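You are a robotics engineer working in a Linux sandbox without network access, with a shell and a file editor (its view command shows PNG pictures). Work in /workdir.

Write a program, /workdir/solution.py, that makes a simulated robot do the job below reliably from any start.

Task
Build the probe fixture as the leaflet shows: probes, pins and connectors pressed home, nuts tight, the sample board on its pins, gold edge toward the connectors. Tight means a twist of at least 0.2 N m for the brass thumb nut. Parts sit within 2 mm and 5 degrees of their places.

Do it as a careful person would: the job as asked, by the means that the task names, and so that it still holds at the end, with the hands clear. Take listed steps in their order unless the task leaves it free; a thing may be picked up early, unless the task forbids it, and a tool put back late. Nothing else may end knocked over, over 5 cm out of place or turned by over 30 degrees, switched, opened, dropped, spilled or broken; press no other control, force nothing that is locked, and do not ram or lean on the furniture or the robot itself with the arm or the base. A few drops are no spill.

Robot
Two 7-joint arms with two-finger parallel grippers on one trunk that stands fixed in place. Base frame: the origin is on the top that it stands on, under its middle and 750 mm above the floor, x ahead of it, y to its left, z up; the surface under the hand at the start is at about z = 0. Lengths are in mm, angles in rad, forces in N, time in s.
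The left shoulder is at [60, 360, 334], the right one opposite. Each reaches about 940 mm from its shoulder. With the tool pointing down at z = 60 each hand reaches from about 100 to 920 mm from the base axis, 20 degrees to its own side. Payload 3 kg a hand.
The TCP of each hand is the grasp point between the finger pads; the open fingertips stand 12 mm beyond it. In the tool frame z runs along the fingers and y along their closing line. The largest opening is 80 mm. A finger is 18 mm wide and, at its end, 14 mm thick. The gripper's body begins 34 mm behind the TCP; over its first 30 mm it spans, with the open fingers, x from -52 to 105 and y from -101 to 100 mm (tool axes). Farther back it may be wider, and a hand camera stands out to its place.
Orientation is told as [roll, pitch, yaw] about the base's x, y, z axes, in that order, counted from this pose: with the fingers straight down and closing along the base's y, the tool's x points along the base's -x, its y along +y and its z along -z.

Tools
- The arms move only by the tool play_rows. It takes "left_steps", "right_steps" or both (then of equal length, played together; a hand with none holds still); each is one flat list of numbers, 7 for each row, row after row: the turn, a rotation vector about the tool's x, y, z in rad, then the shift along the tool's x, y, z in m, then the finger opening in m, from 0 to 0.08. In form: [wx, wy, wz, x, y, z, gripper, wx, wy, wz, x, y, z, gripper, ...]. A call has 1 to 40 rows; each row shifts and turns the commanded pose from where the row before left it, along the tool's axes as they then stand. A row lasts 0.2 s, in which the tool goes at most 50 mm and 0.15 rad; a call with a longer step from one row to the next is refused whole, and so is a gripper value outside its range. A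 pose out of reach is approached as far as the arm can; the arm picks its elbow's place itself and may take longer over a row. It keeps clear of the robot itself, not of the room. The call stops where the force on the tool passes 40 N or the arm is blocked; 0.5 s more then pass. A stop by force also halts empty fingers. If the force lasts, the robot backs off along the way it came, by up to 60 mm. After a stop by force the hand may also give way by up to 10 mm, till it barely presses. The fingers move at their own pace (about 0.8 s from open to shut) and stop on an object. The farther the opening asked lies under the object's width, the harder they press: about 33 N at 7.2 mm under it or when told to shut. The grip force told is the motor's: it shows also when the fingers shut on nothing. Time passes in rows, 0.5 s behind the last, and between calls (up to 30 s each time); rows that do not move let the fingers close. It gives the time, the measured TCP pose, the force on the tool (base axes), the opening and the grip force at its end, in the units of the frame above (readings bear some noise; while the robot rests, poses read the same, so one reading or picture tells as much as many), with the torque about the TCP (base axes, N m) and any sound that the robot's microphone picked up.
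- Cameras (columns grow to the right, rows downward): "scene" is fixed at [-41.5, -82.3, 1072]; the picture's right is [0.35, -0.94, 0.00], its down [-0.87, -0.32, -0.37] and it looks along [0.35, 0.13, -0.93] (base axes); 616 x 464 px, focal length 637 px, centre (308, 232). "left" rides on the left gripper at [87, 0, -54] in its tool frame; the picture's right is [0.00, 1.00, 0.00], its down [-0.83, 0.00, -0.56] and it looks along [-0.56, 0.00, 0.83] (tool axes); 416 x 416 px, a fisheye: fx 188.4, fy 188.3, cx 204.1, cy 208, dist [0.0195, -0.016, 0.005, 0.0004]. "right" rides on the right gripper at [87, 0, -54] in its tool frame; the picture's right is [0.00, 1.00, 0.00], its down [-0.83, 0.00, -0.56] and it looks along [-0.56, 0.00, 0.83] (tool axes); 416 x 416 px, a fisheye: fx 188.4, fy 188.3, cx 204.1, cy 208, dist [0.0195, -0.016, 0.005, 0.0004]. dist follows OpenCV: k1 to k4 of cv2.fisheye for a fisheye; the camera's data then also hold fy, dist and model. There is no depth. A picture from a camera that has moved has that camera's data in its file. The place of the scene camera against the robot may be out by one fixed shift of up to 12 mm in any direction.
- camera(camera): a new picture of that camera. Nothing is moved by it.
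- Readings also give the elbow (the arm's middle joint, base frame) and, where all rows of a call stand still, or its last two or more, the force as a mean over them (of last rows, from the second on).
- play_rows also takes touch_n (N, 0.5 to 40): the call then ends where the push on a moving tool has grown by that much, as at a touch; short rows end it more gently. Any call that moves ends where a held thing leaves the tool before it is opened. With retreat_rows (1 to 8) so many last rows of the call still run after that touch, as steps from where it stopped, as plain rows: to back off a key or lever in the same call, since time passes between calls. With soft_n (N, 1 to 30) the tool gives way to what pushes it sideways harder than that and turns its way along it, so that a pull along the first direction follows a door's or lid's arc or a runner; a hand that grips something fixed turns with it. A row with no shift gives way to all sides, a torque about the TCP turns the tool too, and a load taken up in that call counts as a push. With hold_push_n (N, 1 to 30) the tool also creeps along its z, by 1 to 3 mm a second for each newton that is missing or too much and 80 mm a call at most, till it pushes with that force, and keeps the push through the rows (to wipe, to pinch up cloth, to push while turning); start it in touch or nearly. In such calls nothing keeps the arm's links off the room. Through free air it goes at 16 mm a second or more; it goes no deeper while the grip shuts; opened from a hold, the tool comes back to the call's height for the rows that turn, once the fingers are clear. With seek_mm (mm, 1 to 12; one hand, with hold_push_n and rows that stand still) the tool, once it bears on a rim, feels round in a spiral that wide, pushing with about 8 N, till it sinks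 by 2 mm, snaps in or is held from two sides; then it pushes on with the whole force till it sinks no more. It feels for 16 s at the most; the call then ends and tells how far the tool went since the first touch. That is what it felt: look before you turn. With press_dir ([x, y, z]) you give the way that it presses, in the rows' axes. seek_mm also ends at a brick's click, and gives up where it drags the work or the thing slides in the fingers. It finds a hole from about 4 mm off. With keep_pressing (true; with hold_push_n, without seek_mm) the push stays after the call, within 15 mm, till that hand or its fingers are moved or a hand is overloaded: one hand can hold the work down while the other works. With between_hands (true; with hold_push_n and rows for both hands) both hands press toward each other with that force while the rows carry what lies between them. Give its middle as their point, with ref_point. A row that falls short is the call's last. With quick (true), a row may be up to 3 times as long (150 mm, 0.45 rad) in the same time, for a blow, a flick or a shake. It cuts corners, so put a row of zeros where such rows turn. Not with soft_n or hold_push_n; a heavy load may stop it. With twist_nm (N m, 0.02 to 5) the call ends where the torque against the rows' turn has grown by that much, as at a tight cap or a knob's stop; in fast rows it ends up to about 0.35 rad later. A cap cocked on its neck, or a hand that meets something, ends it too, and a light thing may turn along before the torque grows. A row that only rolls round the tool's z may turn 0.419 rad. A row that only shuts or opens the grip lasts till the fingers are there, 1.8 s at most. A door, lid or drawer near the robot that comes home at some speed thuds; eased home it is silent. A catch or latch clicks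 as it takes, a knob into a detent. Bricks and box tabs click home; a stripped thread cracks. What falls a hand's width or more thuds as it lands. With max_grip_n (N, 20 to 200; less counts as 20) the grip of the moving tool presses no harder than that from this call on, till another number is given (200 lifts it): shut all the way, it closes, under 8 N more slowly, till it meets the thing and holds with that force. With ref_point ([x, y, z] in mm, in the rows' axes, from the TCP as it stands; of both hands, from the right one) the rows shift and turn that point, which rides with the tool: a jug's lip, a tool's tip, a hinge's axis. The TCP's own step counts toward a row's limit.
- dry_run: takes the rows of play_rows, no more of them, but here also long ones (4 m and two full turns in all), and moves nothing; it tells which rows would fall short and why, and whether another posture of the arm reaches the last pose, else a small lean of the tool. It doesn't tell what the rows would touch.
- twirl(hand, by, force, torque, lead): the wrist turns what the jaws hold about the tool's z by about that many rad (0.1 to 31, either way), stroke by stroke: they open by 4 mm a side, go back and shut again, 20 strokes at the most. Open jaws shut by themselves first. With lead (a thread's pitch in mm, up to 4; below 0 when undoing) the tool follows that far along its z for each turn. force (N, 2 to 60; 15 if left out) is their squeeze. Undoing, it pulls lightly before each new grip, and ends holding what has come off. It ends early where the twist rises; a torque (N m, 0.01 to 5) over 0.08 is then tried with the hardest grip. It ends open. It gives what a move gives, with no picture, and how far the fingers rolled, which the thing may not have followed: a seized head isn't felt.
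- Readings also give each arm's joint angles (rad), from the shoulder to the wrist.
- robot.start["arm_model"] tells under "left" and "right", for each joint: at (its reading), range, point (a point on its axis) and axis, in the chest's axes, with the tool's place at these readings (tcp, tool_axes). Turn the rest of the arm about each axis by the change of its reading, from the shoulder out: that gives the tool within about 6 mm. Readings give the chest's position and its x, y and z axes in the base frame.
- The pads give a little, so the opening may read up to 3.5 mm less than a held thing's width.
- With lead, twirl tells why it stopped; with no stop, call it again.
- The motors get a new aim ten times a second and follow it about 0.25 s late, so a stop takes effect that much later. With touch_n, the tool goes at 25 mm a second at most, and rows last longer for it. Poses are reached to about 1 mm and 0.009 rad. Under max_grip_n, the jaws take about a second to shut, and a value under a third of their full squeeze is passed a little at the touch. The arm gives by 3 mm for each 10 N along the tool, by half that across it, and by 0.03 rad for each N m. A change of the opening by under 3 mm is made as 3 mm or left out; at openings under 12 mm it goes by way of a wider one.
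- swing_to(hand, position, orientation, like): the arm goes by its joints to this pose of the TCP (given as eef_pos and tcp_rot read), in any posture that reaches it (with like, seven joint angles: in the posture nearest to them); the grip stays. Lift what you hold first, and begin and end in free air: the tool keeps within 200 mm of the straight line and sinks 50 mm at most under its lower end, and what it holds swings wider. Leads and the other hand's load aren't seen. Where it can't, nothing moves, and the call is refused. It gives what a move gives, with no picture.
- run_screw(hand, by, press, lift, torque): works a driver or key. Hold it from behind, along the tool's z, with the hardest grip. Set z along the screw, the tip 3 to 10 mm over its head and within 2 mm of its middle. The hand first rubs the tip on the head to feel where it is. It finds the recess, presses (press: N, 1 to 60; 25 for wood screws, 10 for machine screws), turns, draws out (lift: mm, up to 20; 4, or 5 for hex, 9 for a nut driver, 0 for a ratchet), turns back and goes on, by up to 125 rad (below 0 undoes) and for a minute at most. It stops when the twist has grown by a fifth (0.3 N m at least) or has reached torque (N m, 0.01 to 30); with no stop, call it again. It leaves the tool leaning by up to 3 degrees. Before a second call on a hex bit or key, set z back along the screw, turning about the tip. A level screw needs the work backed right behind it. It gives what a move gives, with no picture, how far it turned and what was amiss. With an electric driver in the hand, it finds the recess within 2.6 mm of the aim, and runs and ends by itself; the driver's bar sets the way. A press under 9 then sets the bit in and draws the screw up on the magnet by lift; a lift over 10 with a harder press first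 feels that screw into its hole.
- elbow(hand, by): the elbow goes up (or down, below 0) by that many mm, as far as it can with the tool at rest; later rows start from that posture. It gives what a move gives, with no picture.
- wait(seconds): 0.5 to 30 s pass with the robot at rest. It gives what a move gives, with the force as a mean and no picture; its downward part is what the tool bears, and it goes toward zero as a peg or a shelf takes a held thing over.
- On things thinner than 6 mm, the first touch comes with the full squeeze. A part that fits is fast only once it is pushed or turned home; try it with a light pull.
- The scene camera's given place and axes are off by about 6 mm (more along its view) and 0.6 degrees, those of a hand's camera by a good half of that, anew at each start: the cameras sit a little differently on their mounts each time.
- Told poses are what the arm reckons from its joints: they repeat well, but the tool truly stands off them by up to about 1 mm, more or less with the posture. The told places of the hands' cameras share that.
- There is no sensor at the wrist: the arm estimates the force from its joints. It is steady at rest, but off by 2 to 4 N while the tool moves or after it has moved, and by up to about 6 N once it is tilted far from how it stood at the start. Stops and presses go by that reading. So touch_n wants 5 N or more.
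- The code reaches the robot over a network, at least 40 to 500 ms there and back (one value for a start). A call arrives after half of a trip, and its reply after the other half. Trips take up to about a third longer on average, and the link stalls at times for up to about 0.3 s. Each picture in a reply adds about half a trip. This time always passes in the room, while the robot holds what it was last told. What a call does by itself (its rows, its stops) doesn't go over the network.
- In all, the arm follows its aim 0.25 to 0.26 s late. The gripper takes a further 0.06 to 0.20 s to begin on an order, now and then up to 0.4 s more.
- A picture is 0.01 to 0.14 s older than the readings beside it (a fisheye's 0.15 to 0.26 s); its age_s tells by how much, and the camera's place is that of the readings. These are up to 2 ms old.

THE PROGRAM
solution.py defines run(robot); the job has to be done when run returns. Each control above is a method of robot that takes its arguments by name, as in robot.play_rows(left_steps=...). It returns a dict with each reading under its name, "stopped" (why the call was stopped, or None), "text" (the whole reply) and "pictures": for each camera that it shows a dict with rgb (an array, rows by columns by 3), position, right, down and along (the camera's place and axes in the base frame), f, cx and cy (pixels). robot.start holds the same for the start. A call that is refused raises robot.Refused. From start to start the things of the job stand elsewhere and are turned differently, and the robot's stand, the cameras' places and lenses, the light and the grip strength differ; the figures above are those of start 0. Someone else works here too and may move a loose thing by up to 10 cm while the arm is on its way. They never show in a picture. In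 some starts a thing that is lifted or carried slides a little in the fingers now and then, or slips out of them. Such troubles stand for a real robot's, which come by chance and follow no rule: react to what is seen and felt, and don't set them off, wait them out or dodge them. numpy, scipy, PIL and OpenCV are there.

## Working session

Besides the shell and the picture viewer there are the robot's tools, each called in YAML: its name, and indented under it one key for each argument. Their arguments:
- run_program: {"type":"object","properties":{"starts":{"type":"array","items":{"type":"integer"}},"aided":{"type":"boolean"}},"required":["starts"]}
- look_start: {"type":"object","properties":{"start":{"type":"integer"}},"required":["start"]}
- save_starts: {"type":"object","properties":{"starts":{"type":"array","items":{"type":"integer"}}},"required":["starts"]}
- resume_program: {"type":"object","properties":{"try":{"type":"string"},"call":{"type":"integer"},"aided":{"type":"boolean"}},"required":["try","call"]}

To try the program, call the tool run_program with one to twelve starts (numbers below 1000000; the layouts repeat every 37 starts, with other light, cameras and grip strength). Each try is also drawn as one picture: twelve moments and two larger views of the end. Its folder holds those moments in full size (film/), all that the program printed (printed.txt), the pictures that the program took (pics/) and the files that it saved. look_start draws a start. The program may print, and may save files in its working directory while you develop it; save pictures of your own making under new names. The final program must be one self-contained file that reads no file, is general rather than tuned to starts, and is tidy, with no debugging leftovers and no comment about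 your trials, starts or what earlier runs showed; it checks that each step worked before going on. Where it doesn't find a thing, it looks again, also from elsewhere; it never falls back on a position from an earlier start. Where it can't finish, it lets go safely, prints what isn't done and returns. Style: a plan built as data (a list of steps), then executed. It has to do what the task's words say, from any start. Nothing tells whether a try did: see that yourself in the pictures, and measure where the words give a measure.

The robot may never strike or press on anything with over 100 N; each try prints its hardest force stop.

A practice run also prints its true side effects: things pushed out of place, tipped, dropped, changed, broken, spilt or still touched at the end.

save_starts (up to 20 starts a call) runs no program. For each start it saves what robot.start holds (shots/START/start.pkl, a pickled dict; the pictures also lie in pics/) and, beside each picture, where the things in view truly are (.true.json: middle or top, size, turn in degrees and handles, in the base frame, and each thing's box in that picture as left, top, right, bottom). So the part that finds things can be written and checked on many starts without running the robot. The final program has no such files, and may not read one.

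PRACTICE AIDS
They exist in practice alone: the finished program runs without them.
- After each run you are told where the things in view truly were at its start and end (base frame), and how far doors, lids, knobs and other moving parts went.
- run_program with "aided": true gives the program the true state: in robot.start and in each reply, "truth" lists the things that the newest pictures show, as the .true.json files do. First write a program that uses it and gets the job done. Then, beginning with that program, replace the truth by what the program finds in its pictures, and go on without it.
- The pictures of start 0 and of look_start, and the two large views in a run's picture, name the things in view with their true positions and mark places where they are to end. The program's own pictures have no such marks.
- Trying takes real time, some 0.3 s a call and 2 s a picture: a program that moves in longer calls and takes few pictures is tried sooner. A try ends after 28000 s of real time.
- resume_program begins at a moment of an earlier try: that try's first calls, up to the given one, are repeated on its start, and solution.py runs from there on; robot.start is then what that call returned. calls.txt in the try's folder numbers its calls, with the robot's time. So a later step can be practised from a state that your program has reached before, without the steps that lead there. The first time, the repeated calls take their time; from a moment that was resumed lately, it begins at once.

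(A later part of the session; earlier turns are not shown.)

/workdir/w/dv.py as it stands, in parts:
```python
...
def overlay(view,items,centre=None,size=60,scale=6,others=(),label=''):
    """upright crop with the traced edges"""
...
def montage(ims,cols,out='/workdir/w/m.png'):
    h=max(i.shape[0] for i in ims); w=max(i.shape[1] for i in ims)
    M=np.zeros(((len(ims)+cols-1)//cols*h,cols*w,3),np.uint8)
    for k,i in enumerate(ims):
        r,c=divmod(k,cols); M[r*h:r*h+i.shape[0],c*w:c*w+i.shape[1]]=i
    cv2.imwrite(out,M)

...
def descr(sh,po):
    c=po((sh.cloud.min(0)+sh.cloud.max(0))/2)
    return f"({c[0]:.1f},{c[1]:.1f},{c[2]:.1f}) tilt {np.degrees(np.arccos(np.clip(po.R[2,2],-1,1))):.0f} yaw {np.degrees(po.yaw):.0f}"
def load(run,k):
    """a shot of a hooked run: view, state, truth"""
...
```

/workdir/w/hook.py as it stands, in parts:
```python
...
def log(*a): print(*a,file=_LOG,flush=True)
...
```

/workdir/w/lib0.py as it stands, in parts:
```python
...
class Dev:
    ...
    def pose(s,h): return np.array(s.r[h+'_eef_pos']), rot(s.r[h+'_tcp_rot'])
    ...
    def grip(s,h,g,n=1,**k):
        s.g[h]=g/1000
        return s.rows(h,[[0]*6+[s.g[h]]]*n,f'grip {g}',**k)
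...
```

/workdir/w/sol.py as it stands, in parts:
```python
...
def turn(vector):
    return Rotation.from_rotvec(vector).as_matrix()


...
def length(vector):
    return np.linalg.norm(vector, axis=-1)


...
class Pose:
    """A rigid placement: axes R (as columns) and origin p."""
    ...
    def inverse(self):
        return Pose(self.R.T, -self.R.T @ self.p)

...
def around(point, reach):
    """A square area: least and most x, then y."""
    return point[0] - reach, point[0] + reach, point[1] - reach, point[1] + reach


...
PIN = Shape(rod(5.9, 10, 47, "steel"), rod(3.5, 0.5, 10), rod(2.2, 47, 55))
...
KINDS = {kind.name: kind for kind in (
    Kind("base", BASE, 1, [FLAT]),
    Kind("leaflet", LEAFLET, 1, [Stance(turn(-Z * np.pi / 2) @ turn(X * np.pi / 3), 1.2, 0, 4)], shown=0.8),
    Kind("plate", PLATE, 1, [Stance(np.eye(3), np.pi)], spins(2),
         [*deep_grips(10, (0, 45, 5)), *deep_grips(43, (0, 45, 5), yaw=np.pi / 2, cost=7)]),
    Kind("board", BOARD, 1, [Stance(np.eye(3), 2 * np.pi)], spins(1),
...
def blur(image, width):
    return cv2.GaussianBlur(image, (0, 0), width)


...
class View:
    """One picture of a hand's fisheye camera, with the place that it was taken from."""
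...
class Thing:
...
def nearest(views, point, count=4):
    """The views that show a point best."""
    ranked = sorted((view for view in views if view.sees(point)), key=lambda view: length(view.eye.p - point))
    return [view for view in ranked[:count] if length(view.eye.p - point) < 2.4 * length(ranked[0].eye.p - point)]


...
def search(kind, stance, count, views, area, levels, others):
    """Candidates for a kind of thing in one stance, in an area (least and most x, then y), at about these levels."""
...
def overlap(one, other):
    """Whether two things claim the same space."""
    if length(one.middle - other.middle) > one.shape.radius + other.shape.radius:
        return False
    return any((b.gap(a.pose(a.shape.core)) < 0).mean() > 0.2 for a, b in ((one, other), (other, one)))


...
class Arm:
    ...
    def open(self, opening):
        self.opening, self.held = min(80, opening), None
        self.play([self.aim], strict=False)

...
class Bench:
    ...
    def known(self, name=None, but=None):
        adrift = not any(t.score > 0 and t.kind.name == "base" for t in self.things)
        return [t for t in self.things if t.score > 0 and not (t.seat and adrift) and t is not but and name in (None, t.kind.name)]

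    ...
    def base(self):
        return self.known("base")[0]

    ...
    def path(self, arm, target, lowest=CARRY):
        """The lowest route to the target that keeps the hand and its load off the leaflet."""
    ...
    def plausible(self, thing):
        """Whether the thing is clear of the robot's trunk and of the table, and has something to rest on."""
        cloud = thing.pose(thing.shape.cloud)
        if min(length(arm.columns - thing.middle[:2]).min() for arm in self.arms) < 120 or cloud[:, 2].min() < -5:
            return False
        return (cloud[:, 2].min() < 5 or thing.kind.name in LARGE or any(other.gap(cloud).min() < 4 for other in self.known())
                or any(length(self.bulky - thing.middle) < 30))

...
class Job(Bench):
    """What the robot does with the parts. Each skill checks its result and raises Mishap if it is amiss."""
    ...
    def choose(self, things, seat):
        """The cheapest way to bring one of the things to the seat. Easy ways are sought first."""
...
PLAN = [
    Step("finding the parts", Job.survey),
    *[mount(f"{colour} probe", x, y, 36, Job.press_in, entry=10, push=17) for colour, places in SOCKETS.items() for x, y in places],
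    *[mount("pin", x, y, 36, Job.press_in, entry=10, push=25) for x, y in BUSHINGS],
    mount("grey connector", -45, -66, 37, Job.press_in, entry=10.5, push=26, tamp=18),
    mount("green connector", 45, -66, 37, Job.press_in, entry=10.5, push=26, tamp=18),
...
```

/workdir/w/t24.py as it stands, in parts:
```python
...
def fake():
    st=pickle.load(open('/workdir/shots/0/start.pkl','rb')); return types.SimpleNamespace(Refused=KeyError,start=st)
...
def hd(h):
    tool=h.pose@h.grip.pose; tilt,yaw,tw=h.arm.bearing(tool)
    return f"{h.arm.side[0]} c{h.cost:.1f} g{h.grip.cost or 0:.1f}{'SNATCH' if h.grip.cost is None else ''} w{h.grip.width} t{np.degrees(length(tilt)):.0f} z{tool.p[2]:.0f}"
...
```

View /workdir/w/m.png

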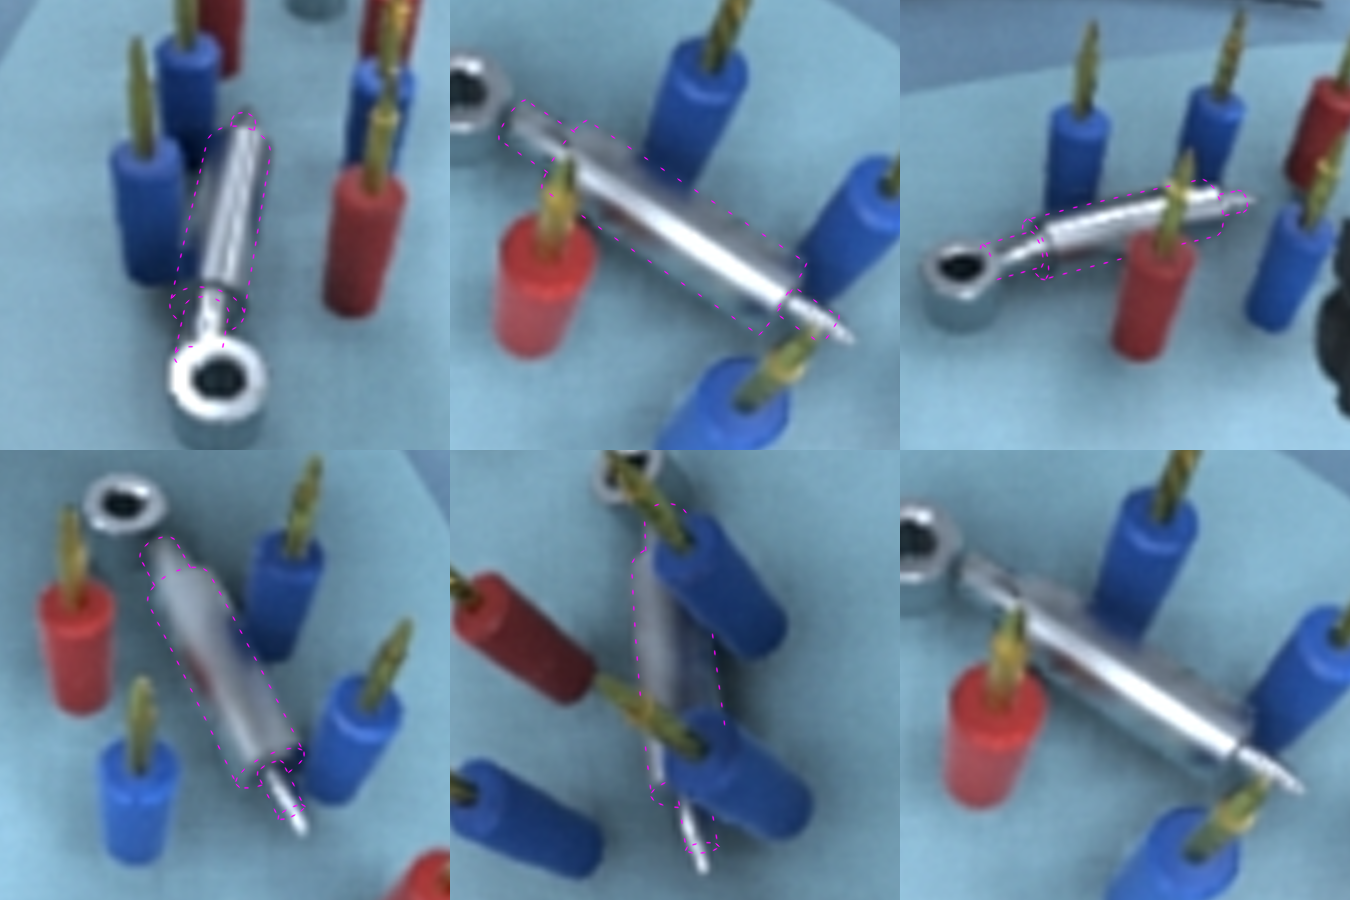

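```bash
cd /workdir/runs; for d in 02[4-9]_* 03*; do if [ -f $d/log.txt ]; then n=$(grep -c "slipped out" $d/log.txt); if [ $n -gt 0 ]; then echo "== $d"; grep -B1 -A60 "MISHAP.*slipped out" $d/log.txt | awk '/left the tool|o0\.0/ && !s {print; } /slipped out/{print; s=1} s&&/^NOTE/{print; s=0}' | cut -c1-150; fi; fi; done
```

```text
== 024_start10
  #109 202s r 2r  (306.8,226.7,77.9) (0.00,0.01,1.89) F (0,-1,-0) Mz-0.10 o0.0 g27 q7 -0.43 q3 0.47 STOP stopped in row 2 (right hand): the held thing
MISHAP the red probe slipped out of the fingers
NOTE red probe 0.47 (294.6,248.2,41.0) t90.0 y149.6 TRUE (294,248,39) t90 y-120
== 024_start12
  #375 785s r 4r  (296.8,95.4,159.8) (-0.01,-0.26,1.73) F (-0,-2,1) Mz0.05 o0.0 g20 q7 -1.06 q3 -0.14 STOP stopped in row 4 (right hand): the held thi
MISHAP the plate slipped out of the fingers
== 024_start24
  #565 1150s r 2r  (158.4,135.3,160.0) (-0.01,-0.79,2.24) F (-2,1,-0) Mz-0.23 o0.0 g24 q7 -0.34 q3 1.25 STOP stopped in row 2 (right hand): the held t
MISHAP the nut slipped out of the fingers
NOTE nut 0.53 (152.4,145.2,84.8) t0.0 y0.9
  #584 1183s r 13r  (152.8,144.8,168.9) (-0.00,-0.01,2.11) F (-0,2,-0) Mz-0.10 o0.0 g22 q7 -0.69 q3 0.20 STOP stopped in row 2 (right hand): the held 
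MISHAP the nut slipped out of the fingers
NOTE nut 0.54 (150.2,145.7,84.8) t0.0 y-2.8
  #597 1206s r 4r  (150.4,146.3,123.4) (-0.00,-0.01,2.31) F (-1,1,-0) Mz-0.02 o0.0 g22 q7 -0.83 q3 0.25 STOP stopped in row 4 (right hand): the held t
MISHAP the nut slipped out of the fingers
NOTE nut 0.57 (147.4,146.6,85.2) t0.0 y0.7
== 024_start6
  #456 910s l 5r  (387.4,188.5,120.2) (0.00,0.00,-1.42) F (-0,0,2) Mz0.09 o0.0 g26 q7 -0.93 q3 -0.06 STOP stopped in row 5 (left hand): the held thing
MISHAP the nut slipped out of the fingers
NOTE nut 0.53 (388.0,188.5,81.7) t0.0 y5.9
  #469 936s l 5r  (387.7,188.9,120.0) (0.00,-0.00,-1.48) F (1,-2,2) Mz0.14 o0.0 g26 q7 -0.99 q3 -0.04 STOP stopped in row 5 (left hand): the held thin
MISHAP the nut slipped out of the fingers
NOTE nut 0.54 (387.9,189.0,82.2) t0.0 y-3.1
  #482 962s l 5r  (387.7,190.1,120.6) (-0.00,-0.00,-1.37) F (0,-0,0) Mz0.08 o0.0 g23 q7 -0.90 q3 0.00 STOP stopped in row 5 (left hand): the held thin
MISHAP the nut slipped out of the fingers
NOTE nut 0.51 (388.6,189.4,82.1) t0.0 y-11.0
  #495 988s l 5r  (389.2,189.6,120.5) (0.00,0.00,-1.51) F (-0,-2,0) Mz-0.03 o0.0 g23 q7 -1.03 q3 0.01 STOP stopped in row 5 (left hand): the held thin
MISHAP the nut slipped out of the fingers
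NOTE nut 0.62 (395.4,147.2,40.0) t0.0 y-0.7
  #520 1072s r 4r  (389.1,190.1,121.0) (-0.01,-0.01,1.82) F (-1,0,-1) Mz-0.01 o0.0 g26 q7 -0.58 q3 0.41 STOP stopped in row 4 (right hand): the held t
MISHAP the nut slipped out of the fingers
NOTE nut 0.55 (391.0,188.1,81.7) t0.0 y-1.2
  #535 1102s r 5r  (391.4,188.0,120.2) (0.00,-0.01,1.82) F (-1,0,-0) Mz-0.01 o0.0 g24 q7 -0.74 q3 0.10 STOP stopped in row 5 (right hand): the held th
MISHAP the nut slipped out of the fingers
NOTE nut 0.58 (392.6,183.0,81.7) t0.0 y0.7
  #548 1129s r 4r  (393.3,183.2,121.2) (-0.01,-0.00,2.11) F (-0,0,-2) Mz-0.01 o0.0 g24 q7 -1.01 q3 0.15 STOP stopped in row 4 (right hand): the held t
MISHAP the nut slipped out of the fingers
NOTE nut 0.57 (393.5,181.0,81.6) t0.0 y-4.1
  #561 1156s r 5r  (393.5,180.7,120.3) (-0.00,-0.01,2.02) F (-1,2,-1) Mz0.02 o0.0 g23 q7 -0.93 q3 0.15 STOP stopped in row 5 (right hand): the held th
MISHAP the nut slipped out of the fingers
NOTE nut 0.56 (394.7,177.7,81.9) t0.0 y-0.1
  #574 1183s r 5r  (395.1,178.0,120.7) (-0.00,-0.00,2.09) F (0,0,-0) Mz-0.01 o0.0 g24 q7 -0.99 q3 0.19 STOP stopped in row 5 (right hand): the held th
MISHAP the nut slipped out of the fingers
NOTE nut 0.57 (395.9,174.0,81.6) t0.0 y-4.9
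  #589 1212s r 12r  (396.8,173.3,160.0) (-0.00,-0.00,2.01) F (-0,1,-2) Mz-0.02 o0.0 g24 q7 -0.92 q3 0.21 STOP stopped in row 2 (right hand): the held 
MISHAP the nut slipped out of the fingers
== 024_start9
  #786 1934s r 16r  (337.6,-192.0,160.0) (-0.00,-0.00,1.47) F (0,1,-0) Mz-0.08 o0.0 g22 q7 -1.03 q3 0.21 STOP stopped in row 5 (right hand): the held 
MISHAP the nut slipped out of the fingers
NOTE nut 0.53 (308.1,-189.5,11.6) t0.0 y-6.2
  #802 1974s l 16r  (307.9,-188.1,159.8) (0.00,0.00,-1.94) F (-1,1,-0) Mz0.16 o0.0 g21 q7 -0.59 q3 0.49 STOP stopped in row 4 (left hand): the held th
MISHAP the nut slipped out of the fingers
NOTE nut 0.68 (268.8,-157.9,16.1) t0.0 y-6.2
== 026_start10
  #834 2004s r 11r  (143.0,-11.3,159.3) (0.00,-0.01,2.15) F (-0,-0,-2) Mz-0.21 o0.0 g27 q7 -0.79 q3 -0.07 STOP stopped in row 4 (right hand): the held
MISHAP the nut slipped out of the fingers
NOTE nut 0.68 (148.6,-65.4,4.9) t0.0 y1.0
== 026_start12
  #381 880s l 2r  (222.6,379.1,150.3) (-0.01,0.88,-0.22) F (0,-0,-4) Mz0.27 o0.0 g20 q7 -0.26 q3 0.83 STOP stopped in row 2 (left hand): the held thin
MISHAP the plate slipped out of the fingers
NOTE plate 0.79 (243.7,423.7,28.0) t0.0 y-17.0 TRUE (244,424,27) t0 y163
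  #400 913s l 20r  (231.5,379.4,161.0) (0.00,0.78,-0.30) F (0,1,-3) Mz0.33 o0.0 g20 q7 0.01 q3 -0.53 STOP stopped in row 4 (left hand): the held thing
MISHAP the plate slipped out of the fingers
NOTE plate 0.77 (269.0,421.5,29.0) t1.8 y-37.9 TRUE (269,421,28) t2 y142
== 026_start20
  #471 1062s r 5r  (334.9,-10.7,54.3) (0.00,0.00,1.76) F (-0,0,0) Mz-0.09 o0.0 g23 q7 -0.59 q3 0.32 STOP stopped in row 5 (right hand): the held thing
MISHAP the nut slipped out of the fingers
NOTE nut 0.68 (332.5,-10.1,15.8) t0.0 y-90.1
== 026_start24
  #157 272s r 5r  (205.0,103.7,82.2) (0.00,-0.00,1.84) F (-0,0,1) Mz0.12 o0.0 g23 q7 -0.39 q3 0.34 STOP stopped in row 5 (right hand): the held thing 
MISHAP the blue probe slipped out of the fingers
NOTE blue probe 0.58 (189.6,126.1,40.8) t90.0 y121.8 TRUE (189,127,39) t90 y32
  #248 444s l 20r  (254.4,-168.6,159.6) (-0.00,-0.01,-1.61) F (-1,-1,-0) Mz-0.04 o0.0 g23 q7 -0.23 q3 0.48 STOP stopped in row 7 (left hand): the held
MISHAP the pin slipped out of the fingers
== 026_start3
  #423 1138s l 12r  (227.1,386.9,160.1) (-0.00,0.78,-0.02) F (0,-1,3) Mz-0.14 o0.0 g29 q7 -0.20 q3 0.55 STOP stopped in row 3 (left hand): the held th
MISHAP the plate slipped out of the fingers
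NOTE plate 0.66 (231.2,435.8,28.6) t0.0 y-1.8 TRUE (231,436,27) t0 y-2
== 026_start5
  #699 1564s r 12r  (142.4,-12.0,159.4) (-0.00,-0.00,2.25) F (-1,-1,-0) Mz0.09 o0.0 g27 q7 -0.94 q3 0.07 STOP stopped in row 4 (right hand): the held 
MISHAP the nut slipped out of the fingers
NOTE nut 0.55 (167.6,3.4,4.6) t0.0 y-4.1
  #738 1692s r 17r  (428.6,87.3,73.3) (-0.00,0.00,2.09) F (-1,0,1) Mz0.23 o0.0 g30 q7 -1.09 q3 0.17 STOP stopped in row 16 (right hand): the held thin
MISHAP the nut slipped out of the fingers
NOTE nut 0.51 (426.7,88.4,7.4) t0.0 y-19.1
== 027_start2
  #376 615s l 4r  (245.5,451.5,71.2) (0.00,0.52,-0.17) F (-3,-0,-2) Mz-0.18 o0.0 g23 q7 -0.14 q3 -0.11 STOP stopped in row 4 (left hand): the held thi
MISHAP the plate slipped out of the fingers
NOTE plate 0.72 (252.2,493.2,28.9) t0.0 y-8.9 TRUE (251,493,27) t0 y171
== 027_start40
  #85 147s l 6r  (333.0,92.2,82.3) (0.00,0.00,-1.43) F (1,-1,0) Mz0.03 o0.0 g27 q7 -0.61 q3 0.08 STOP stopped in row 5 (left hand): the held thing lef
MISHAP the red probe slipped out of the fingers
NOTE red probe 0.52 (341.0,68.3,42.1) t107.7 y113.2 TRUE (341,68,41) t107 y35
  #668 1242s r 4r  (335.8,-210.0,53.4) (0.00,-0.00,1.31) F (1,-1,1) Mz-0.22 o0.0 g29 q7 -0.76 q3 0.05 STOP stopped in row 4 (right hand): the held thi
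MISHAP the nut slipped out of the fingers
NOTE nut 0.75 (337.8,-211.7,15.0) t0.0 y-2.6
== 031_start23
  #417 692s l 4r  (390.1,352.3,65.9) (0.00,0.00,-0.01) F (-1,-2,-1) Mz-0.04 o0.0 g17 q7 0.34 q3 0.67 STOP stopped in row 4 (left hand): the held thing
MISHAP the plate slipped out of the fingers
NOTE plate 0.70 (390.3,392.9,26.6) t0.0 y-0.6 TRUE (391,393,27) t0 y0
== 031_start37
  #89 159s l 16r  (304.9,4.5,159.9) (0.00,0.00,-2.24) F (-0,-0,0) Mz0.29 o0.0 g19 q7 -1.28 q3 0.22 STOP stopped in row 7 (left hand): the held thing l
MISHAP the red probe slipped out of the fingers
NOTE red probe 0.51 (311.1,-6.1,5.1) t90.0 y-111.7 TRUE (312,-5,5) t90 y-22
  #226 438s l 20r  (271.6,-43.2,159.8) (-0.00,-0.01,-1.86) F (1,-0,-0) Mz0.18 o0.0 g20 q7 -0.77 q3 0.43 STOP stopped in row 8 (left hand): the held th
MISHAP the blue probe slipped out of the fingers
NOTE blue probe 0.59 (260.2,-63.3,28.9) t0.0 y1.0 TRUE (261,-63,30) t0 y-72
  #421 792s r 14r  (293.7,28.7,160.2) (-0.00,0.00,2.18) F (2,-2,-1) Mz-0.09 o0.0 g19 q7 -1.15 q3 -0.07 STOP stopped in row 8 (right hand): the held th
MISHAP the spacer slipped out of the fingers
NOTE spacer 0.94 (314.4,-9.3,9.3) t90.0 y-87.1 TRUE (314,-10,8) t90 y-178
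== 031_start44
  #197 338s l 5r  (339.4,180.8,91.6) (0.00,-0.00,-2.83) F (1,2,1) Mz0.01 o0.0 g25 q7 -2.31 q3 0.39 STOP stopped in row 5 (left hand): the held thing l
MISHAP the pin slipped out of the fingers
```

```bash
cd /workdir/w; cat t56.py; cat smoke.py | head -70
```

```text
"""planner on truth worlds"""
from t24 import *
import json
def tworld(n):
    T={}
    for f in glob.glob(f'/workdir/shots/{n}/pics/*.true.json'):
        for t in json.load(open(f))['things']: T[(t['name'],tuple(t['centre']))]=t
    job=Job(fake()); job.bulky=np.zeros((0,3)); other=[]
    for t in T.values():
        nm=NAMES.get(t['name'],t['name'])
        if nm not in KINDS: other.append((nm,t['centre'],t['size'])); continue
        k=KINDS[nm]; R=turn(np.radians(t['yaw'])*Z)@turn(np.radians(t['tilt'])*(Y if k.round else X)); c=(k.shape.cloud.min(0)+k.shape.cloud.max(0))/2
        po=Pose(R,np.array(t['centre'])-R@c)
        if t['tilt']<3: po.p[2]=t['foot_top_z'][0]
        job.things.append(Thing(k.shape,po,k,None,0.6))
    return job,other
if __name__=='__main__':
  for n in map(int,sys.argv[1:]):
    job,other=tworld(n); out=[]; t00=time.process_time()
    if not job.known('base'): print(n,'no base'); continue
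    for step in PLAN[1:]:
        loose=[t for t in job.known(step.part) if not t.seat]
        if not loose: out.append('?'); continue
        t0=time.process_time(); seat=job.base.pose@step.seat
        try: way=job.choose(loose,seat)
        except Mishap: print('  ',step.part,'NONE',descr(loose[0].shape,loose[0].pose)); out.append('NONE'); continue
        dt=time.process_time()-t0
        out.append(f"{way.pick.arm.side[0]}{way.cost:.0f}{'H' if way.tool else '' if way.place else 'R'}")
        if way.cost>12 or (step.part=='plate' and way.cost>5): print('  ',step.part,f'{way.cost:.1f} {dt:.1f}s',descr(way.thing.shape,way.thing.pose),'|',hd(way.pick),'|',hd(way.place) if way.place else 'RELAY')
        way.thing.seat=step.seat; job.move_base(job.base.pose)
    print(n,' '.join(out),f'{time.process_time()-t00:.0f}s',flush=True)
"""runs the steps against a fake robot, only to catch Python errors"""
from t56 import *
import random
random.seed(int(sys.argv[2]) if len(sys.argv)>2 else 0); BAD=float(sys.argv[3]) if len(sys.argv)>3 else 0
job=world('013_start'+sys.argv[1]); s=load('024_start7',30)
class R:
    Refused=KeyError; start=fake().start; st=dict(start); n=0
    def put(s,side,po,gap=None):
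        s.st[side+'_eef_pos']=list(po.p); s.st[side+'_tcp_rot']=list(Rotation.from_matrix(po.R@tool_axes(0)).as_euler('xyz'))
        if gap is not None: s.st[side+'_opening']=gap
    def play_rows(s,**k):
        side='left' if 'left_steps' in k else 'right'; arm=job.arms[side=='left']; r=s.st[side+'_tcp_rot']; po=Pose(tool_axes(r[2],r[1],r[0]),s.st[side+'_eef_pos']); s.n+=1
        rows=np.array(k[side+'_steps']).reshape(-1,7); assert 1<=len(rows)<=40 and (length(rows[:,3:6])<=.05).all() and (length(rows[:,:3])<=.419).all() and (0<=rows[:,6]).all()
        for row in rows: po=po@Pose(turn(row[:3]),row[3:6]*1000)
        fr=sys._getframe(1); names=[]
        while fr: names.append(fr.f_code.co_name); loc=fr.f_locals; s.w=loc['grip'].width if fr.f_code.co_name in('grasp','screw_on') and 'grip' in loc and 'shut' in names else getattr(s,'w',10); fr=fr.f_back
        s.put(side,po,rows[-1,6]*1000 or s.w-1); bad=random.random()<BAD
        if bad and 'touch_down' in names and 'touch_n' in k: s.put(side,po+12*Z)
        stop=('twist_nm' in k and (k['twist_nm']<.25 or random.random()<.2)) or ('catch_thread' in names and 'touch_n' in k and not bad) or (bad and random.random()<.1)
        return {**s.st,'stopped':'x' if stop else None,'text':'' if bad else 'snap'}
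    def dry_run(s,**k): return {'text':'fall short' if random.random()<BAD/5 else ''}
    def swing_to(s,hand,position,orientation,like): s.put(hand,Pose(tool_axes(*orientation[::-1]),position)); return s.st
    def camera(s_,camera): return {'pictures':{camera:s.pic}}
r=R()
for a in job.arms: a.robot=r; a.white=(190,190,190)
sol.fit=lambda shape,pose,*a,**k:pose; sol.match=lambda *a,**k:0.1 if random.random()<BAD else 0.6; sol.polish=lambda sh,st,R_,m,*a:[Pose(R_[0],m[0]-R_[0]@sh.middle)]
def hunt(kind,place):
    lost=min((t for t in job.things if t.score==0 and t.kind.name==kind.name),key=lambda t:length(t.middle-place)); job.things.append(replace(lost,score=.6))
job.hunt=hunt
for st in PLAN[1:]: job.do(st); print(st.name,r.n,end='; ',flush=True)
job.clear_away()
```

```bash
cd /workdir/w; grep -A70 "MISHAP the pin slipped" ../runs/026_start24/log.txt | grep -v "^  #" | cut -c1-200 | head -20; grep -h "NOTE pin" ../runs/0{26,27,31}*/log.txt | awk '{print $3,$5}' | grep -v "t0.0" | head -30; cat t24.py | head -30; cat > t71.py <<'E'
from t24 import *
run='031_start44'
S=[load(run,k) for k in range(42,48)]
views=[s.view for s in S]
job=Job(fake()); job.things=[t for t in S[-1].things if t.score>0]
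kind=KINDS['pin']
place=[t for t in S[-1].things if t.score==0][0].middle
for vs,reach in ((views[:2],50),(views,170)):
  for st in kind.stances:
    t0=time.process_time()
    c=[t for t in search(kind,st,1,vs,around(place,reach),(4,37),job.known()) if job.plausible(t) and not any(overlap(t,o) for o in job.known())]
    c.sort(key=lambda t:-t.score)
    print(reach,'%.1fs'%(time.process_time()-t0),[f'{t.score:.2f} '+descr(t.shape,t.pose) for t in c[:4]])
for sgn in (1,-1):
    R=turn(np.radians(21+90-90*sgn)*Z)@turn(Y*np.pi/2)
    t=Thing(PIN,Pose(R,np.array([307.2,163.8,40.9])-R@[0,0,28]),kind,kind.stances[0],0.3)
    job.things.append(t)
    way=job.choose([t],job.base.pose@PLAN[7].seat)
    print(way.cost,hd(way.pick),way.place and hd(way.place),way.pick.grip.pose.p,job.base.pose.inverse()(t.middle))
    job.things.pop()
E
python3 t71.py
```

```text
MISHAP the pin slipped out of the fingers
DO hunt
from dv import *
import time,os,types
np.set_printoptions(precision=0,suppress=True,linewidth=200)
def fake():
    st=pickle.load(open('/workdir/shots/0/start.pkl','rb')); return types.SimpleNamespace(Refused=KeyError,start=st)
def world(run):
    job=Job(fake()); f=f'/workdir/w/world_{run}.pkl'
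    if os.path.exists(f):
        L,job.bulky=pickle.load(open(f,'rb'))
        for n,R,p,s in L: job.things.append(Thing(LEAFLET_STAND if n=='leaflet' else KINDS[n].shape,Pose(R,p),KINDS[n],None,s))
        return job
    t0=time.process_time()
    S=shots(run); M=calib(run); V=views_of(S,[0,1,2,3,4,5,10,11,12,13,14],M); job.look_closer=lambda t,v:job.note(t)
    job.bulky=find_bulky(V,(90,620,-700,800)); job.locate([KINDS[n] for n in LARGE],V,TABLE,[17])
    V+=views_of(S,[8,9],M); tray=job.known('tray')[0]
    job.locate([k for k in KINDS.values() if k.name not in LARGE],V,np.clip(around(tray.middle,260),(70,70,-700,-700),(540,540,700,700)),[5])
    print(run,f'{time.process_time()-t0:.0f}s',' '.join(f'{t.kind.name[:4]}{t.score*100:.0f}' for t in job.things),'missing',[k.name for k in KINDS.values() if job.missing(k)])
    pickle.dump(([(t.kind.name,t.pose.R,t.pose.p,t.score) for t in job.things],job.bulky),open(f,'wb')); return job
def hd(h):
    tool=h.pose@h.grip.pose; tilt,yaw,tw=h.arm.bearing(tool)
    return f"{h.arm.side[0]} c{h.cost:.1f} g{h.grip.cost or 0:.1f}{'SNATCH' if h.grip.cost is None else ''} w{h.grip.width} t{np.degrees(length(tilt)):.0f} z{tool.p[2]:.0f}"
if __name__=='__main__':
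  for run in [f'013_start{a}' for a in sys.argv[1:]]:
    job=world(run); out=[]; t00=time.process_time()
    for step in PLAN:
        if step.skill is not Job.mount: continue
        t0=time.process_time(); seat=job.base.pose@step.seat
        way=job.choose([t for t in job.known(step.part) if not t.seat],seat)
        dt=time.process_time()-t0
        if not way.thing: print('  ',step.part,'NONE'); continue
50 1.6s ['0.32 (315.0,171.5,47.9) tilt 96 yaw 48', '0.26 (324.0,176.0,48.4) tilt 77 yaw 39', '0.17 (374.6,138.8,39.4) tilt 88 yaw 110', '0.15 (389.2,213.4,43.2) tilt 92 yaw -157']
50 0.7s ['0.23 (332.3,185.1,73.7) tilt 1 yaw -3', '0.22 (337.9,181.6,66.8) tilt 1 yaw -0', '0.22 (386.5,228.4,26.7) tilt 3 yaw 1', '0.20 (354.9,216.2,58.8) tilt 2 yaw -7']
50 1.4s ['0.19 (318.5,173.7,56.3) tilt 35 yaw 154', '0.17 (340.8,183.1,58.6) tilt 44 yaw 32', '0.17 (376.5,142.6,59.2) tilt 48 yaw 72', '0.13 (387.1,233.2,24.4) tilt 29 yaw 106']
50 1.4s ['0.24 (303.0,166.4,56.6) tilt 140 yaw 170', '0.23 (299.9,175.1,56.4) tilt 148 yaw 180', '0.21 (300.5,171.3,56.0) tilt 125 yaw -160', '0.21 (313.4,167.2,50.1) tilt 121 yaw 31']
170 7.5s ['0.25 (306.0,327.6,9.5) tilt 81 yaw 16', '0.24 (300.4,326.2,10.9) tilt 84 yaw 7', '0.24 (292.2,329.8,7.2) tilt 98 yaw 17', '0.24 (286.5,329.8,6.9) tilt 84 yaw -52']
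170 1.0s ['0.21 (496.6,120.2,32.0) tilt 4 yaw 0', '0.20 (323.4,350.5,64.0) tilt 3 yaw -1', '0.20 (509.4,192.2,32.5) tilt 2 yaw -1', '0.18 (498.5,132.4,24.4) tilt 3 yaw 8']
170 7.9s ['0.27 (290.3,319.4,19.0) tilt 46 yaw -129', '0.21 (291.7,316.9,21.5) tilt 46 yaw -60', '0.21 (339.2,319.1,22.6) tilt 47 yaw -57', '0.20 (321.5,320.2,20.3) tilt 49 yaw -42']
170 8.2s ['0.29 (296.5,322.3,14.3) tilt 131 yaw -129', '0.28 (302.4,322.0,15.2) tilt 131 yaw -167', '0.27 (510.1,225.9,56.0) tilt 150 yaw -113', '0.25 (330.9,321.5,18.2) tilt 132 yaw -31']
34.40543838817786 l c17.4 g0.0SNATCH w55 t1 z49 None [-8. -4. 27.] [-21.  27.  41.]
33.171712328799586 r c16.2 g0.0SNATCH w50 t1 z48 None [-7.  5. 31.] [-20.  27.  41.]
```

```bash
cd /workdir/w; cat > t72.py <<'E'
from dv import *
import json,os
for n in range(37):
    T={}
    for f in glob.glob(f'/workdir/shots/{n}/pics/*.true.json'):
        for t in json.load(open(f))['things']: T[(t['name'],tuple(t['centre']))]=t
    print(n,[(t['name'][:9],t['tilt']) for t in T.values() if t.get('tilt',0)>10 and 'leaf' not in t['name']],end='; ')
print()
for d in sorted(glob.glob('/workdir/runs/0*/shots')):
    out={}
    for f in glob.glob(d+'/*.pkl'):
        s=pickle.load(open(f,'rb'))
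        for u in s['truth'] or []:
            if 'pin' in u['name'] and u['tilt']>20: out.setdefault((tuple(u['centre']),u['tilt'],u['yaw']),[]).append(int(os.path.basename(f)[:-4]))
    if out: print(d,{k:sorted(v) for k,v in out.items()})
E
python3 t72.py; tail -5 ../runs/026_start24/log.txt | cut -c1-200; cat ../runs/026_start24/printed.txt | tail -5
```

```text
0 []; 1 []; 2 [('grey conn', 90)]; 3 [('white spa', 90)]; 4 []; 5 []; 6 [('white spa', 90)]; 7 []; 8 [('guide pla', 17)]; 9 [('white spa', 90), ('grey conn', 90)]; 10 [('grey conn', 90)]; 11 []; 12 [('white spa', 90)]; 13 [('white spa', 90)]; 14 []; 15 [('guide pla', 16)]; 16 [('white spa', 90)]; 17 [('white spa', 90)]; 18 [('white spa', 90)]; 19 [('white spa', 90)]; 20 [('white spa', 90), ('grey conn', 100)]; 21 []; 22 []; 23 [('white spa', 90)]; 24 []; 25 [('white spa', 90)]; 26 []; 27 [('grey conn', 93)]; 28 []; 29 []; 30 [('white spa', 90), ('grey conn', 102)]; 31 []; 32 [('white spa', 90)]; 33 []; 34 []; 35 [('white spa', 90)]; 36 []; 
/workdir/runs/017_start0/shots {((150.0, 12.0, 6.0), 90, -21.0): [71, 72, 73, 74, 75, 76, 77]}
/workdir/runs/017_start1/shots {((146.0, 95.0, 6.0), 90, 161.0): [58, 59, 60, 61, 62, 63, 64, 65, 66], ((147.0, 34.0, 6.0), 90, 136.0): [58, 59, 60, 61, 62], ((115.0, 105.0, 6.0), 90, -19.0): [67, 68, 69, 70, 71, 72, 73, 74, 75, 76, 77, 78, 79, 80, 81, 82, 83, 84, 85, 86, 87, 88, 89, 90, 91, 92, 93, 94, 95, 96, 97, 98, 99, 100, 101, 102, 103, 104, 105], ((210.0, 64.0, 6.0), 90, 178.0): [67, 68, 69, 70, 71, 72, 73, 74, 75, 76, 77, 78, 79, 80, 81, 82, 83, 84, 85, 86, 87, 88, 89, 90, 91, 92, 93, 94, 95, 96, 97, 98, 99, 100, 101, 102, 103, 104, 105], ((335.0, 222.0, 83.0), 178, -165.0): [66], ((335.0, 222.0, 146.0), 178, -165.0): [65], ((350.0, 14.0, 263.0), 133, -169.0): [63, 64]}
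/workdir/runs/017_start9/shots {((115.0, 59.0, 6.0), 90, 41.0): [164, 165, 166, 167], ((153.0, 56.0, 6.0), 90, -28.0): [159, 160, 161, 162, 163, 164, 165, 166, 167], ((154.0, 55.0, 6.0), 90, -28.0): [150, 151, 152, 153, 154, 155, 156, 157, 158], ((120.0, 13.0, 6.0), 90, -33.0): [150, 151, 152, 153, 154], ((116.0, 60.0, 6.0), 90, 41.0): [159, 160, 161, 162, 163], ((350.0, -15.0, 264.0), 45, 1.0): [155, 156]}
/workdir/runs/026_start24/shots {((266.0, -176.0, 13.0), 90, -36.0): [53, 54, 55, 56, 57, 58]}
/workdir/runs/031_start44/shots {((307.0, 164.0, 40.0), 90, -69.0): [42, 43, 44, 45, 46, 47, 48, 49, 50, 51, 52, 53, 54, 55, 56, 57, 58, 59, 60, 61, 62, 63, 64, 65]}
  #262 475s camera left shot 56
  #264 480s l 12r  (164.4,-179.0,110.5) (0.00,-0.00,-1.58) F (-0,-1,0) Mz-0.04 o79.7 g0 q7 -0.17 q3 0.04 
  #265 480s camera left shot 57
  #267 486s l 16r  (263.5,-263.3,109.7) (-0.00,0.00,-0.52) F (-0,-1,2) Mz0.03 o79.7 g0 q7 0.92 q3 0.36 
  #268 486s camera left shot 58
the blue probe at (-28, 37): the blue probe slipped out of the fingers.
the pin at (56, 20): the pin slipped out of the fingers.
```

```bash
cd /workdir/w; cat > t73.py <<'E'
from dv import *
CASES=[('017_start0',range(71,78),(150,12,6),-21),('017_start1',range(58,63),(146,95,6),161),('017_start1',range(58,63),(147,34,6),136),('017_start1',range(67,75),(210,64,6),178),
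('017_start9',range(150,155),(154,55,6),-28),('017_start9',range(159,164),(116,60,6),41),('026_start24',range(53,59),(266,-176,13),-36),('031_start44',range(42,48),(307,164,40),-69)]
if __name__=='__main__':
  ims=[]
  for run,ks,c,yaw in CASES:
    try: S=[load(run,k) for k in ks]
    except Exception as e: print(run,e); continue
    V=nearest([s.view for s in S],np.array(c,float),4)
    print(run,[round(length(v.eye.p-c)) for v in V])
    row=[overlay(v,[],np.array(c,float),size=50,scale=2.4,label=run) for v in V]
    ims+=row+[np.zeros((240,240,3),np.uint8)]*(4-len(row))
  montage(ims,8)
E
python3 t73.py
```

```text
017_start0 [169, 170, 170, 183]
017_start1 [163, 170, 174, 195]
017_start1 [145, 162, 163, 183]
017_start1 [170, 183, 201, 208]
017_start9 [129, 171, 171, 180]
017_start9 [147, 174, 175, 181]
026_start24 [166, 174, 175, 201]
031_start44 [134, 144, 157, 162]
```

View /workdir/w/m.png

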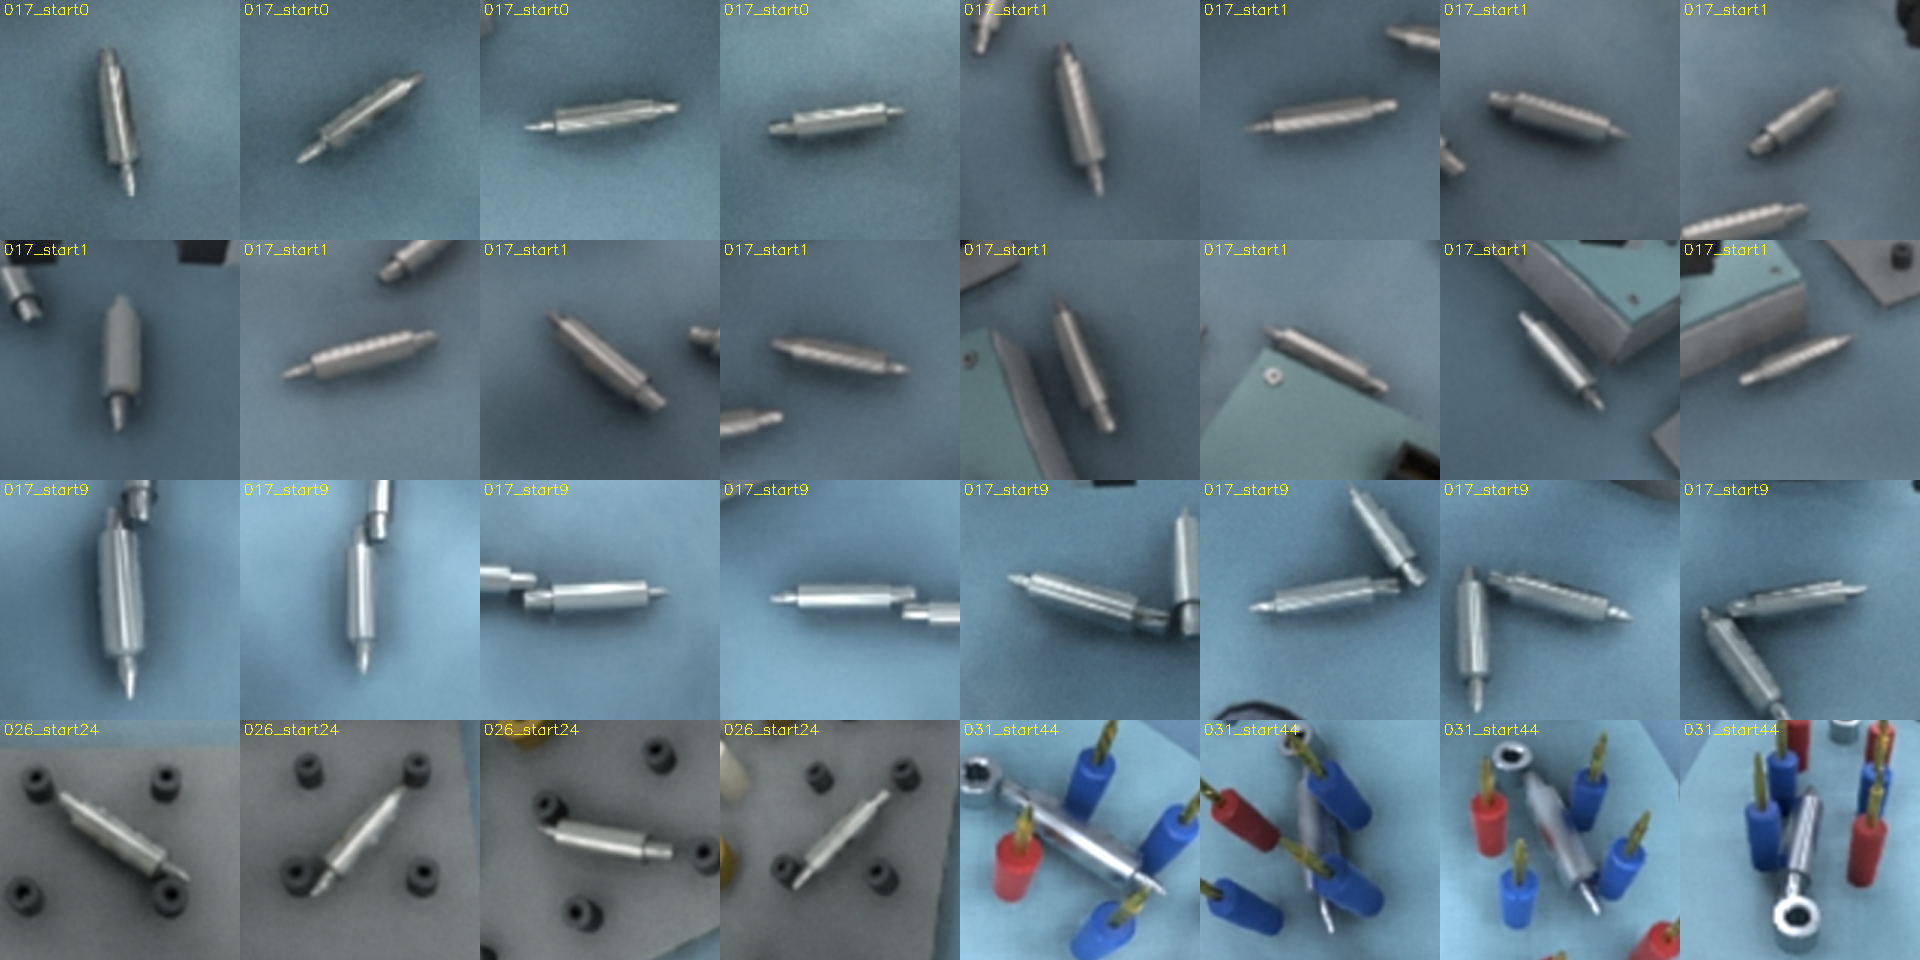

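```bash
cd /workdir/w; cat > t74.py <<'E'
from t24 import *
from t73 import CASES
import sol
from functools import lru_cache
old=View.colour.__wrapped__
MODE=sys.argv[1]; K=float(sys.argv[2]) if len(sys.argv)>2 else .15
@lru_cache(36)
def colour(self,name,width):
    if width: return blur(self.colour(name,0),width)
    c=old(self,name,0)
    if name=='steel' and MODE!='0':
        med=np.float32(cv2.medianBlur(np.uint8(self.rgb),51))
        d=np.log((self.rgb+10)/(med+10))
        if MODE=='a': d=np.abs(d).max(2)
        if MODE=='r': d=np.maximum(d[...,0],0)
        if MODE=='m': d=np.maximum(d[...,0],-0.4*d[...,0])
        if MODE=='d': d=cv2.dilate(np.maximum(d[...,0],0),np.ones((5,5)))
        c=c*np.tanh((d/K)**2)
    return c
View.colour=colour
kind=KINDS['pin']
for run,ks,c,yaw in CASES:
    S=[load(run,k) for k in ks]; views=[s.view for s in S]
    job=Job(fake()); job.things=[t for t in S[0].things if t.score>0 and not (t.kind.name=='pin' and t.pose.R[2,2]<.9)]
    TR=[np.array(u['centre']) for s in S for u in s.truth if 'pin' in u['name']]
    t0=time.process_time(); cand=[]
    for st in kind.stances:
        cand+=[t for t in search(kind,st,1,views,np.clip(around(c,170),70*np.array([1,1,-9,-9]),540),(4,37),job.known()) if job.plausible(t) and not any(overlap(t,o) for o in job.known())]
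    cand.sort(key=lambda t:-t.score)
    good=[t for t in cand if length(t.pose((0,0,29))-c)<5 and abs(t.pose.R[2,2])<.2]; bad=[t for t in cand if min(length(t.pose((0,0,29))-q) for q in TR)>20]; near=[t for t in cand if 5<length(t.pose((0,0,29))-c)<20]
    way=lambda t:int(np.sign(t.pose.R[:,2]@turn(np.radians(yaw)*Z)@Y))
    print(run,'%.0fs'%(time.process_time()-t0),'true',[(w,'%.2f'%max([t.score for t in good if way(t)==w],default=0)) for w in (1,-1)],'near',['%.2f'%t.score for t in near[:1]],'false',[f'{t.score:.2f} '+descr(t.shape,t.pose) for t in bad[:2]],flush=True)
E
export OMP_NUM_THREADS=1; (python3 t74.py 0 > o1.txt; python3 t74.py r .15 >> o1.txt) & (python3 t74.py a .2 > o2.txt;  python3 t74.py d .2 >> o2.txt); wait; cat o1.txt o2.txt
```

```text
017_start0 22s true [(1, '0.30'), (-1, '0.28')] near [] false ['0.35 (283.3,174.7,59.6) tilt 129 yaw -96', '0.26 (318.8,178.4,60.4) tilt 43 yaw -64']
017_start1 20s true [(1, '0.30'), (-1, '0.29')] near [] false ['0.43 (219.4,187.6,62.0) tilt 55 yaw 173', '0.41 (225.5,196.8,42.9) tilt 78 yaw -104']
017_start1 20s true [(1, '0.32'), (-1, '0.31')] near [] false ['0.51 (222.9,188.2,59.4) tilt 124 yaw 172', '0.51 (225.7,188.6,57.5) tilt 55 yaw 170']
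017_start1 22s true [(1, '0.28'), (-1, '0.00')] near ['0.23'] false ['0.62 (373.6,-19.7,60.8) tilt 3 yaw 2', '0.45 (376.7,37.0,49.7) tilt 131 yaw -149']
017_start9 22s true [(1, '0.33'), (-1, '0.00')] near [] false ['0.32 (223.7,97.8,33.9) tilt 90 yaw 178', '0.30 (221.8,97.8,37.0) tilt 93 yaw -102']
017_start9 25s true [(1, '0.32'), (-1, '0.30')] near [] false ['0.27 (226.1,191.2,8.4) tilt 103 yaw -77', '0.26 (232.2,137.2,62.8) tilt 3 yaw -4']
026_start24 23s true [(1, '0.00'), (-1, '0.00')] near [] false ['0.27 (173.3,-3.6,49.8) tilt 86 yaw -56', '0.27 (426.8,-336.2,3.8) tilt 92 yaw -104']
031_start44 26s true [(1, '0.00'), (-1, '0.00')] near [] false ['0.28 (296.9,322.4,14.5) tilt 132 yaw -127', '0.28 (350.9,334.2,2.6) tilt 96 yaw 20']
017_start0 10s true [(1, '0.23'), (-1, '0.21')] near ['0.15'] false ['0.18 (285.8,179.3,55.8) tilt 130 yaw -85', '0.15 (273.2,178.6,61.8) tilt 56 yaw -117']
017_start1 9s true [(1, '0.19'), (-1, '0.20')] near [] false ['0.35 (218.6,234.1,53.0) tilt 123 yaw 170', '0.27 (220.4,241.4,51.3) tilt 51 yaw 179']
017_start1 10s true [(1, '0.21'), (-1, '0.00')] near ['0.21'] false ['0.43 (307.4,63.5,53.2) tilt 133 yaw -176', '0.24 (317.3,60.1,43.6) tilt 99 yaw -114']
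017_start1 14s true [(1, '0.19'), (-1, '0.19')] near ['0.13'] false ['0.58 (373.6,-19.7,60.8) tilt 3 yaw 2', '0.22 (343.0,145.5,63.7) tilt 141 yaw -64']
017_start9 11s true [(1, '0.29'), (-1, '0.27')] near ['0.19'] false ['0.11 (271.8,215.8,38.1) tilt 89 yaw -69', '0.08 (272.0,216.5,37.7) tilt 87 yaw -134']
017_start9 10s true [(1, '0.24'), (-1, '0.21')] near ['0.16'] false ['0.16 (263.5,204.4,42.1) tilt 100 yaw -122', '0.13 (262.7,202.6,43.2) tilt 88 yaw -133']
026_start24 15s true [(1, '0.24'), (-1, '0.26')] near ['0.12'] false ['0.12 (426.7,-147.3,59.8) tilt 148 yaw -100', '0.11 (390.9,-241.7,62.3) tilt 38 yaw 94']
031_start44 14s true [(1, '0.12'), (-1, '0.18')] near [] false ['0.11 (473.9,-14.6,29.2) tilt 1 yaw -0', '0.09 (406.7,15.8,23.9) tilt 132 yaw 26']
017_start0 17s true [(1, '0.26'), (-1, '0.25')] near [] false ['0.36 (318.2,182.7,55.8) tilt 52 yaw -106', '0.29 (314.4,179.1,58.9) tilt 49 yaw -88']
017_start1 15s true [(1, '0.00'), (-1, '0.00')] near [] false ['0.53 (221.7,186.4,60.3) tilt 55 yaw 173', '0.43 (219.4,187.6,62.0) tilt 55 yaw 173']
017_start1 17s true [(1, '0.28'), (-1, '0.28')] near [] false ['0.53 (223.6,187.4,59.0) tilt 55 yaw 164', '0.51 (222.9,188.2,59.4) tilt 124 yaw 172']
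017_start1 21s true [(1, '0.25'), (-1, '0.26')] near [] false ['0.60 (373.6,-19.7,60.8) tilt 3 yaw 2', '0.22 (346.4,-53.6,63.7) tilt 31 yaw 79']
017_start9 16s true [(1, '0.29'), (-1, '0.26')] near ['0.25'] false ['0.30 (303.7,-12.2,22.7) tilt 45 yaw 132', '0.27 (305.4,-14.6,19.7) tilt 137 yaw 131']
017_start9 17s true [(1, '0.28'), (-1, '0.26')] near [] false ['0.30 (223.9,225.6,24.2) tilt 57 yaw -123', '0.26 (223.4,214.4,30.2) tilt 55 yaw -95']
026_start24 27s true [(1, '0.00'), (-1, '0.00')] near [] false ['0.27 (435.7,-337.3,3.9) tilt 95 yaw 25', '0.24 (434.5,-336.6,4.4) tilt 92 yaw -135']
031_start44 26s true [(1, '0.00'), (-1, '0.00')] near [] false ['0.26 (277.1,330.3,19.5) tilt 76 yaw -40', '0.25 (297.7,328.7,22.3) tilt 120 yaw -34']
017_start0 13s true [(1, '0.31'), (-1, '0.26')] near ['0.20'] false ['0.22 (272.3,178.3,62.0) tilt 56 yaw -124', '0.18 (272.7,176.2,62.3) tilt 121 yaw -109']
017_start1 11s true [(1, '0.26'), (-1, '0.24')] near [] false ['0.35 (216.8,233.0,54.5) tilt 123 yaw 171', '0.28 (317.4,98.8,57.0) tilt 50 yaw -141']
017_start1 11s true [(1, '0.27'), (-1, '0.27')] near ['0.25'] false ['0.25 (303.1,87.2,62.2) tilt 60 yaw -131', '0.23 (316.2,60.2,43.6) tilt 80 yaw -130']
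017_start1 17s true [(1, '0.25'), (-1, '0.00')] near ['0.21'] false ['0.62 (373.6,-19.7,60.8) tilt 3 yaw 2', '0.46 (335.1,223.4,60.7) tilt 22 yaw 120']
017_start9 12s true [(1, '0.33'), (-1, '0.31')] near ['0.23'] false ['0.24 (317.4,24.5,63.0) tilt 59 yaw 170', '0.22 (327.9,21.6,51.8) tilt 2 yaw 0']
017_start9 12s true [(1, '0.31'), (-1, '0.27')] near ['0.24'] false ['0.12 (261.2,201.6,43.7) tilt 85 yaw 119', '0.12 (226.6,218.1,26.7) tilt 124 yaw -95']
026_start24 18s true [(1, '0.29'), (-1, '0.32')] near ['0.20'] false ['0.16 (426.7,-150.7,63.2) tilt 29 yaw -99', '0.15 (426.9,-156.5,64.3) tilt 3 yaw -3']
031_start44 17s true [(1, '0.14'), (-1, '0.26')] near ['0.15'] false ['0.13 (473.7,-4.7,32.1) tilt 3 yaw -2', '0.09 (184.5,169.5,56.9) tilt 149 yaw 23']
```

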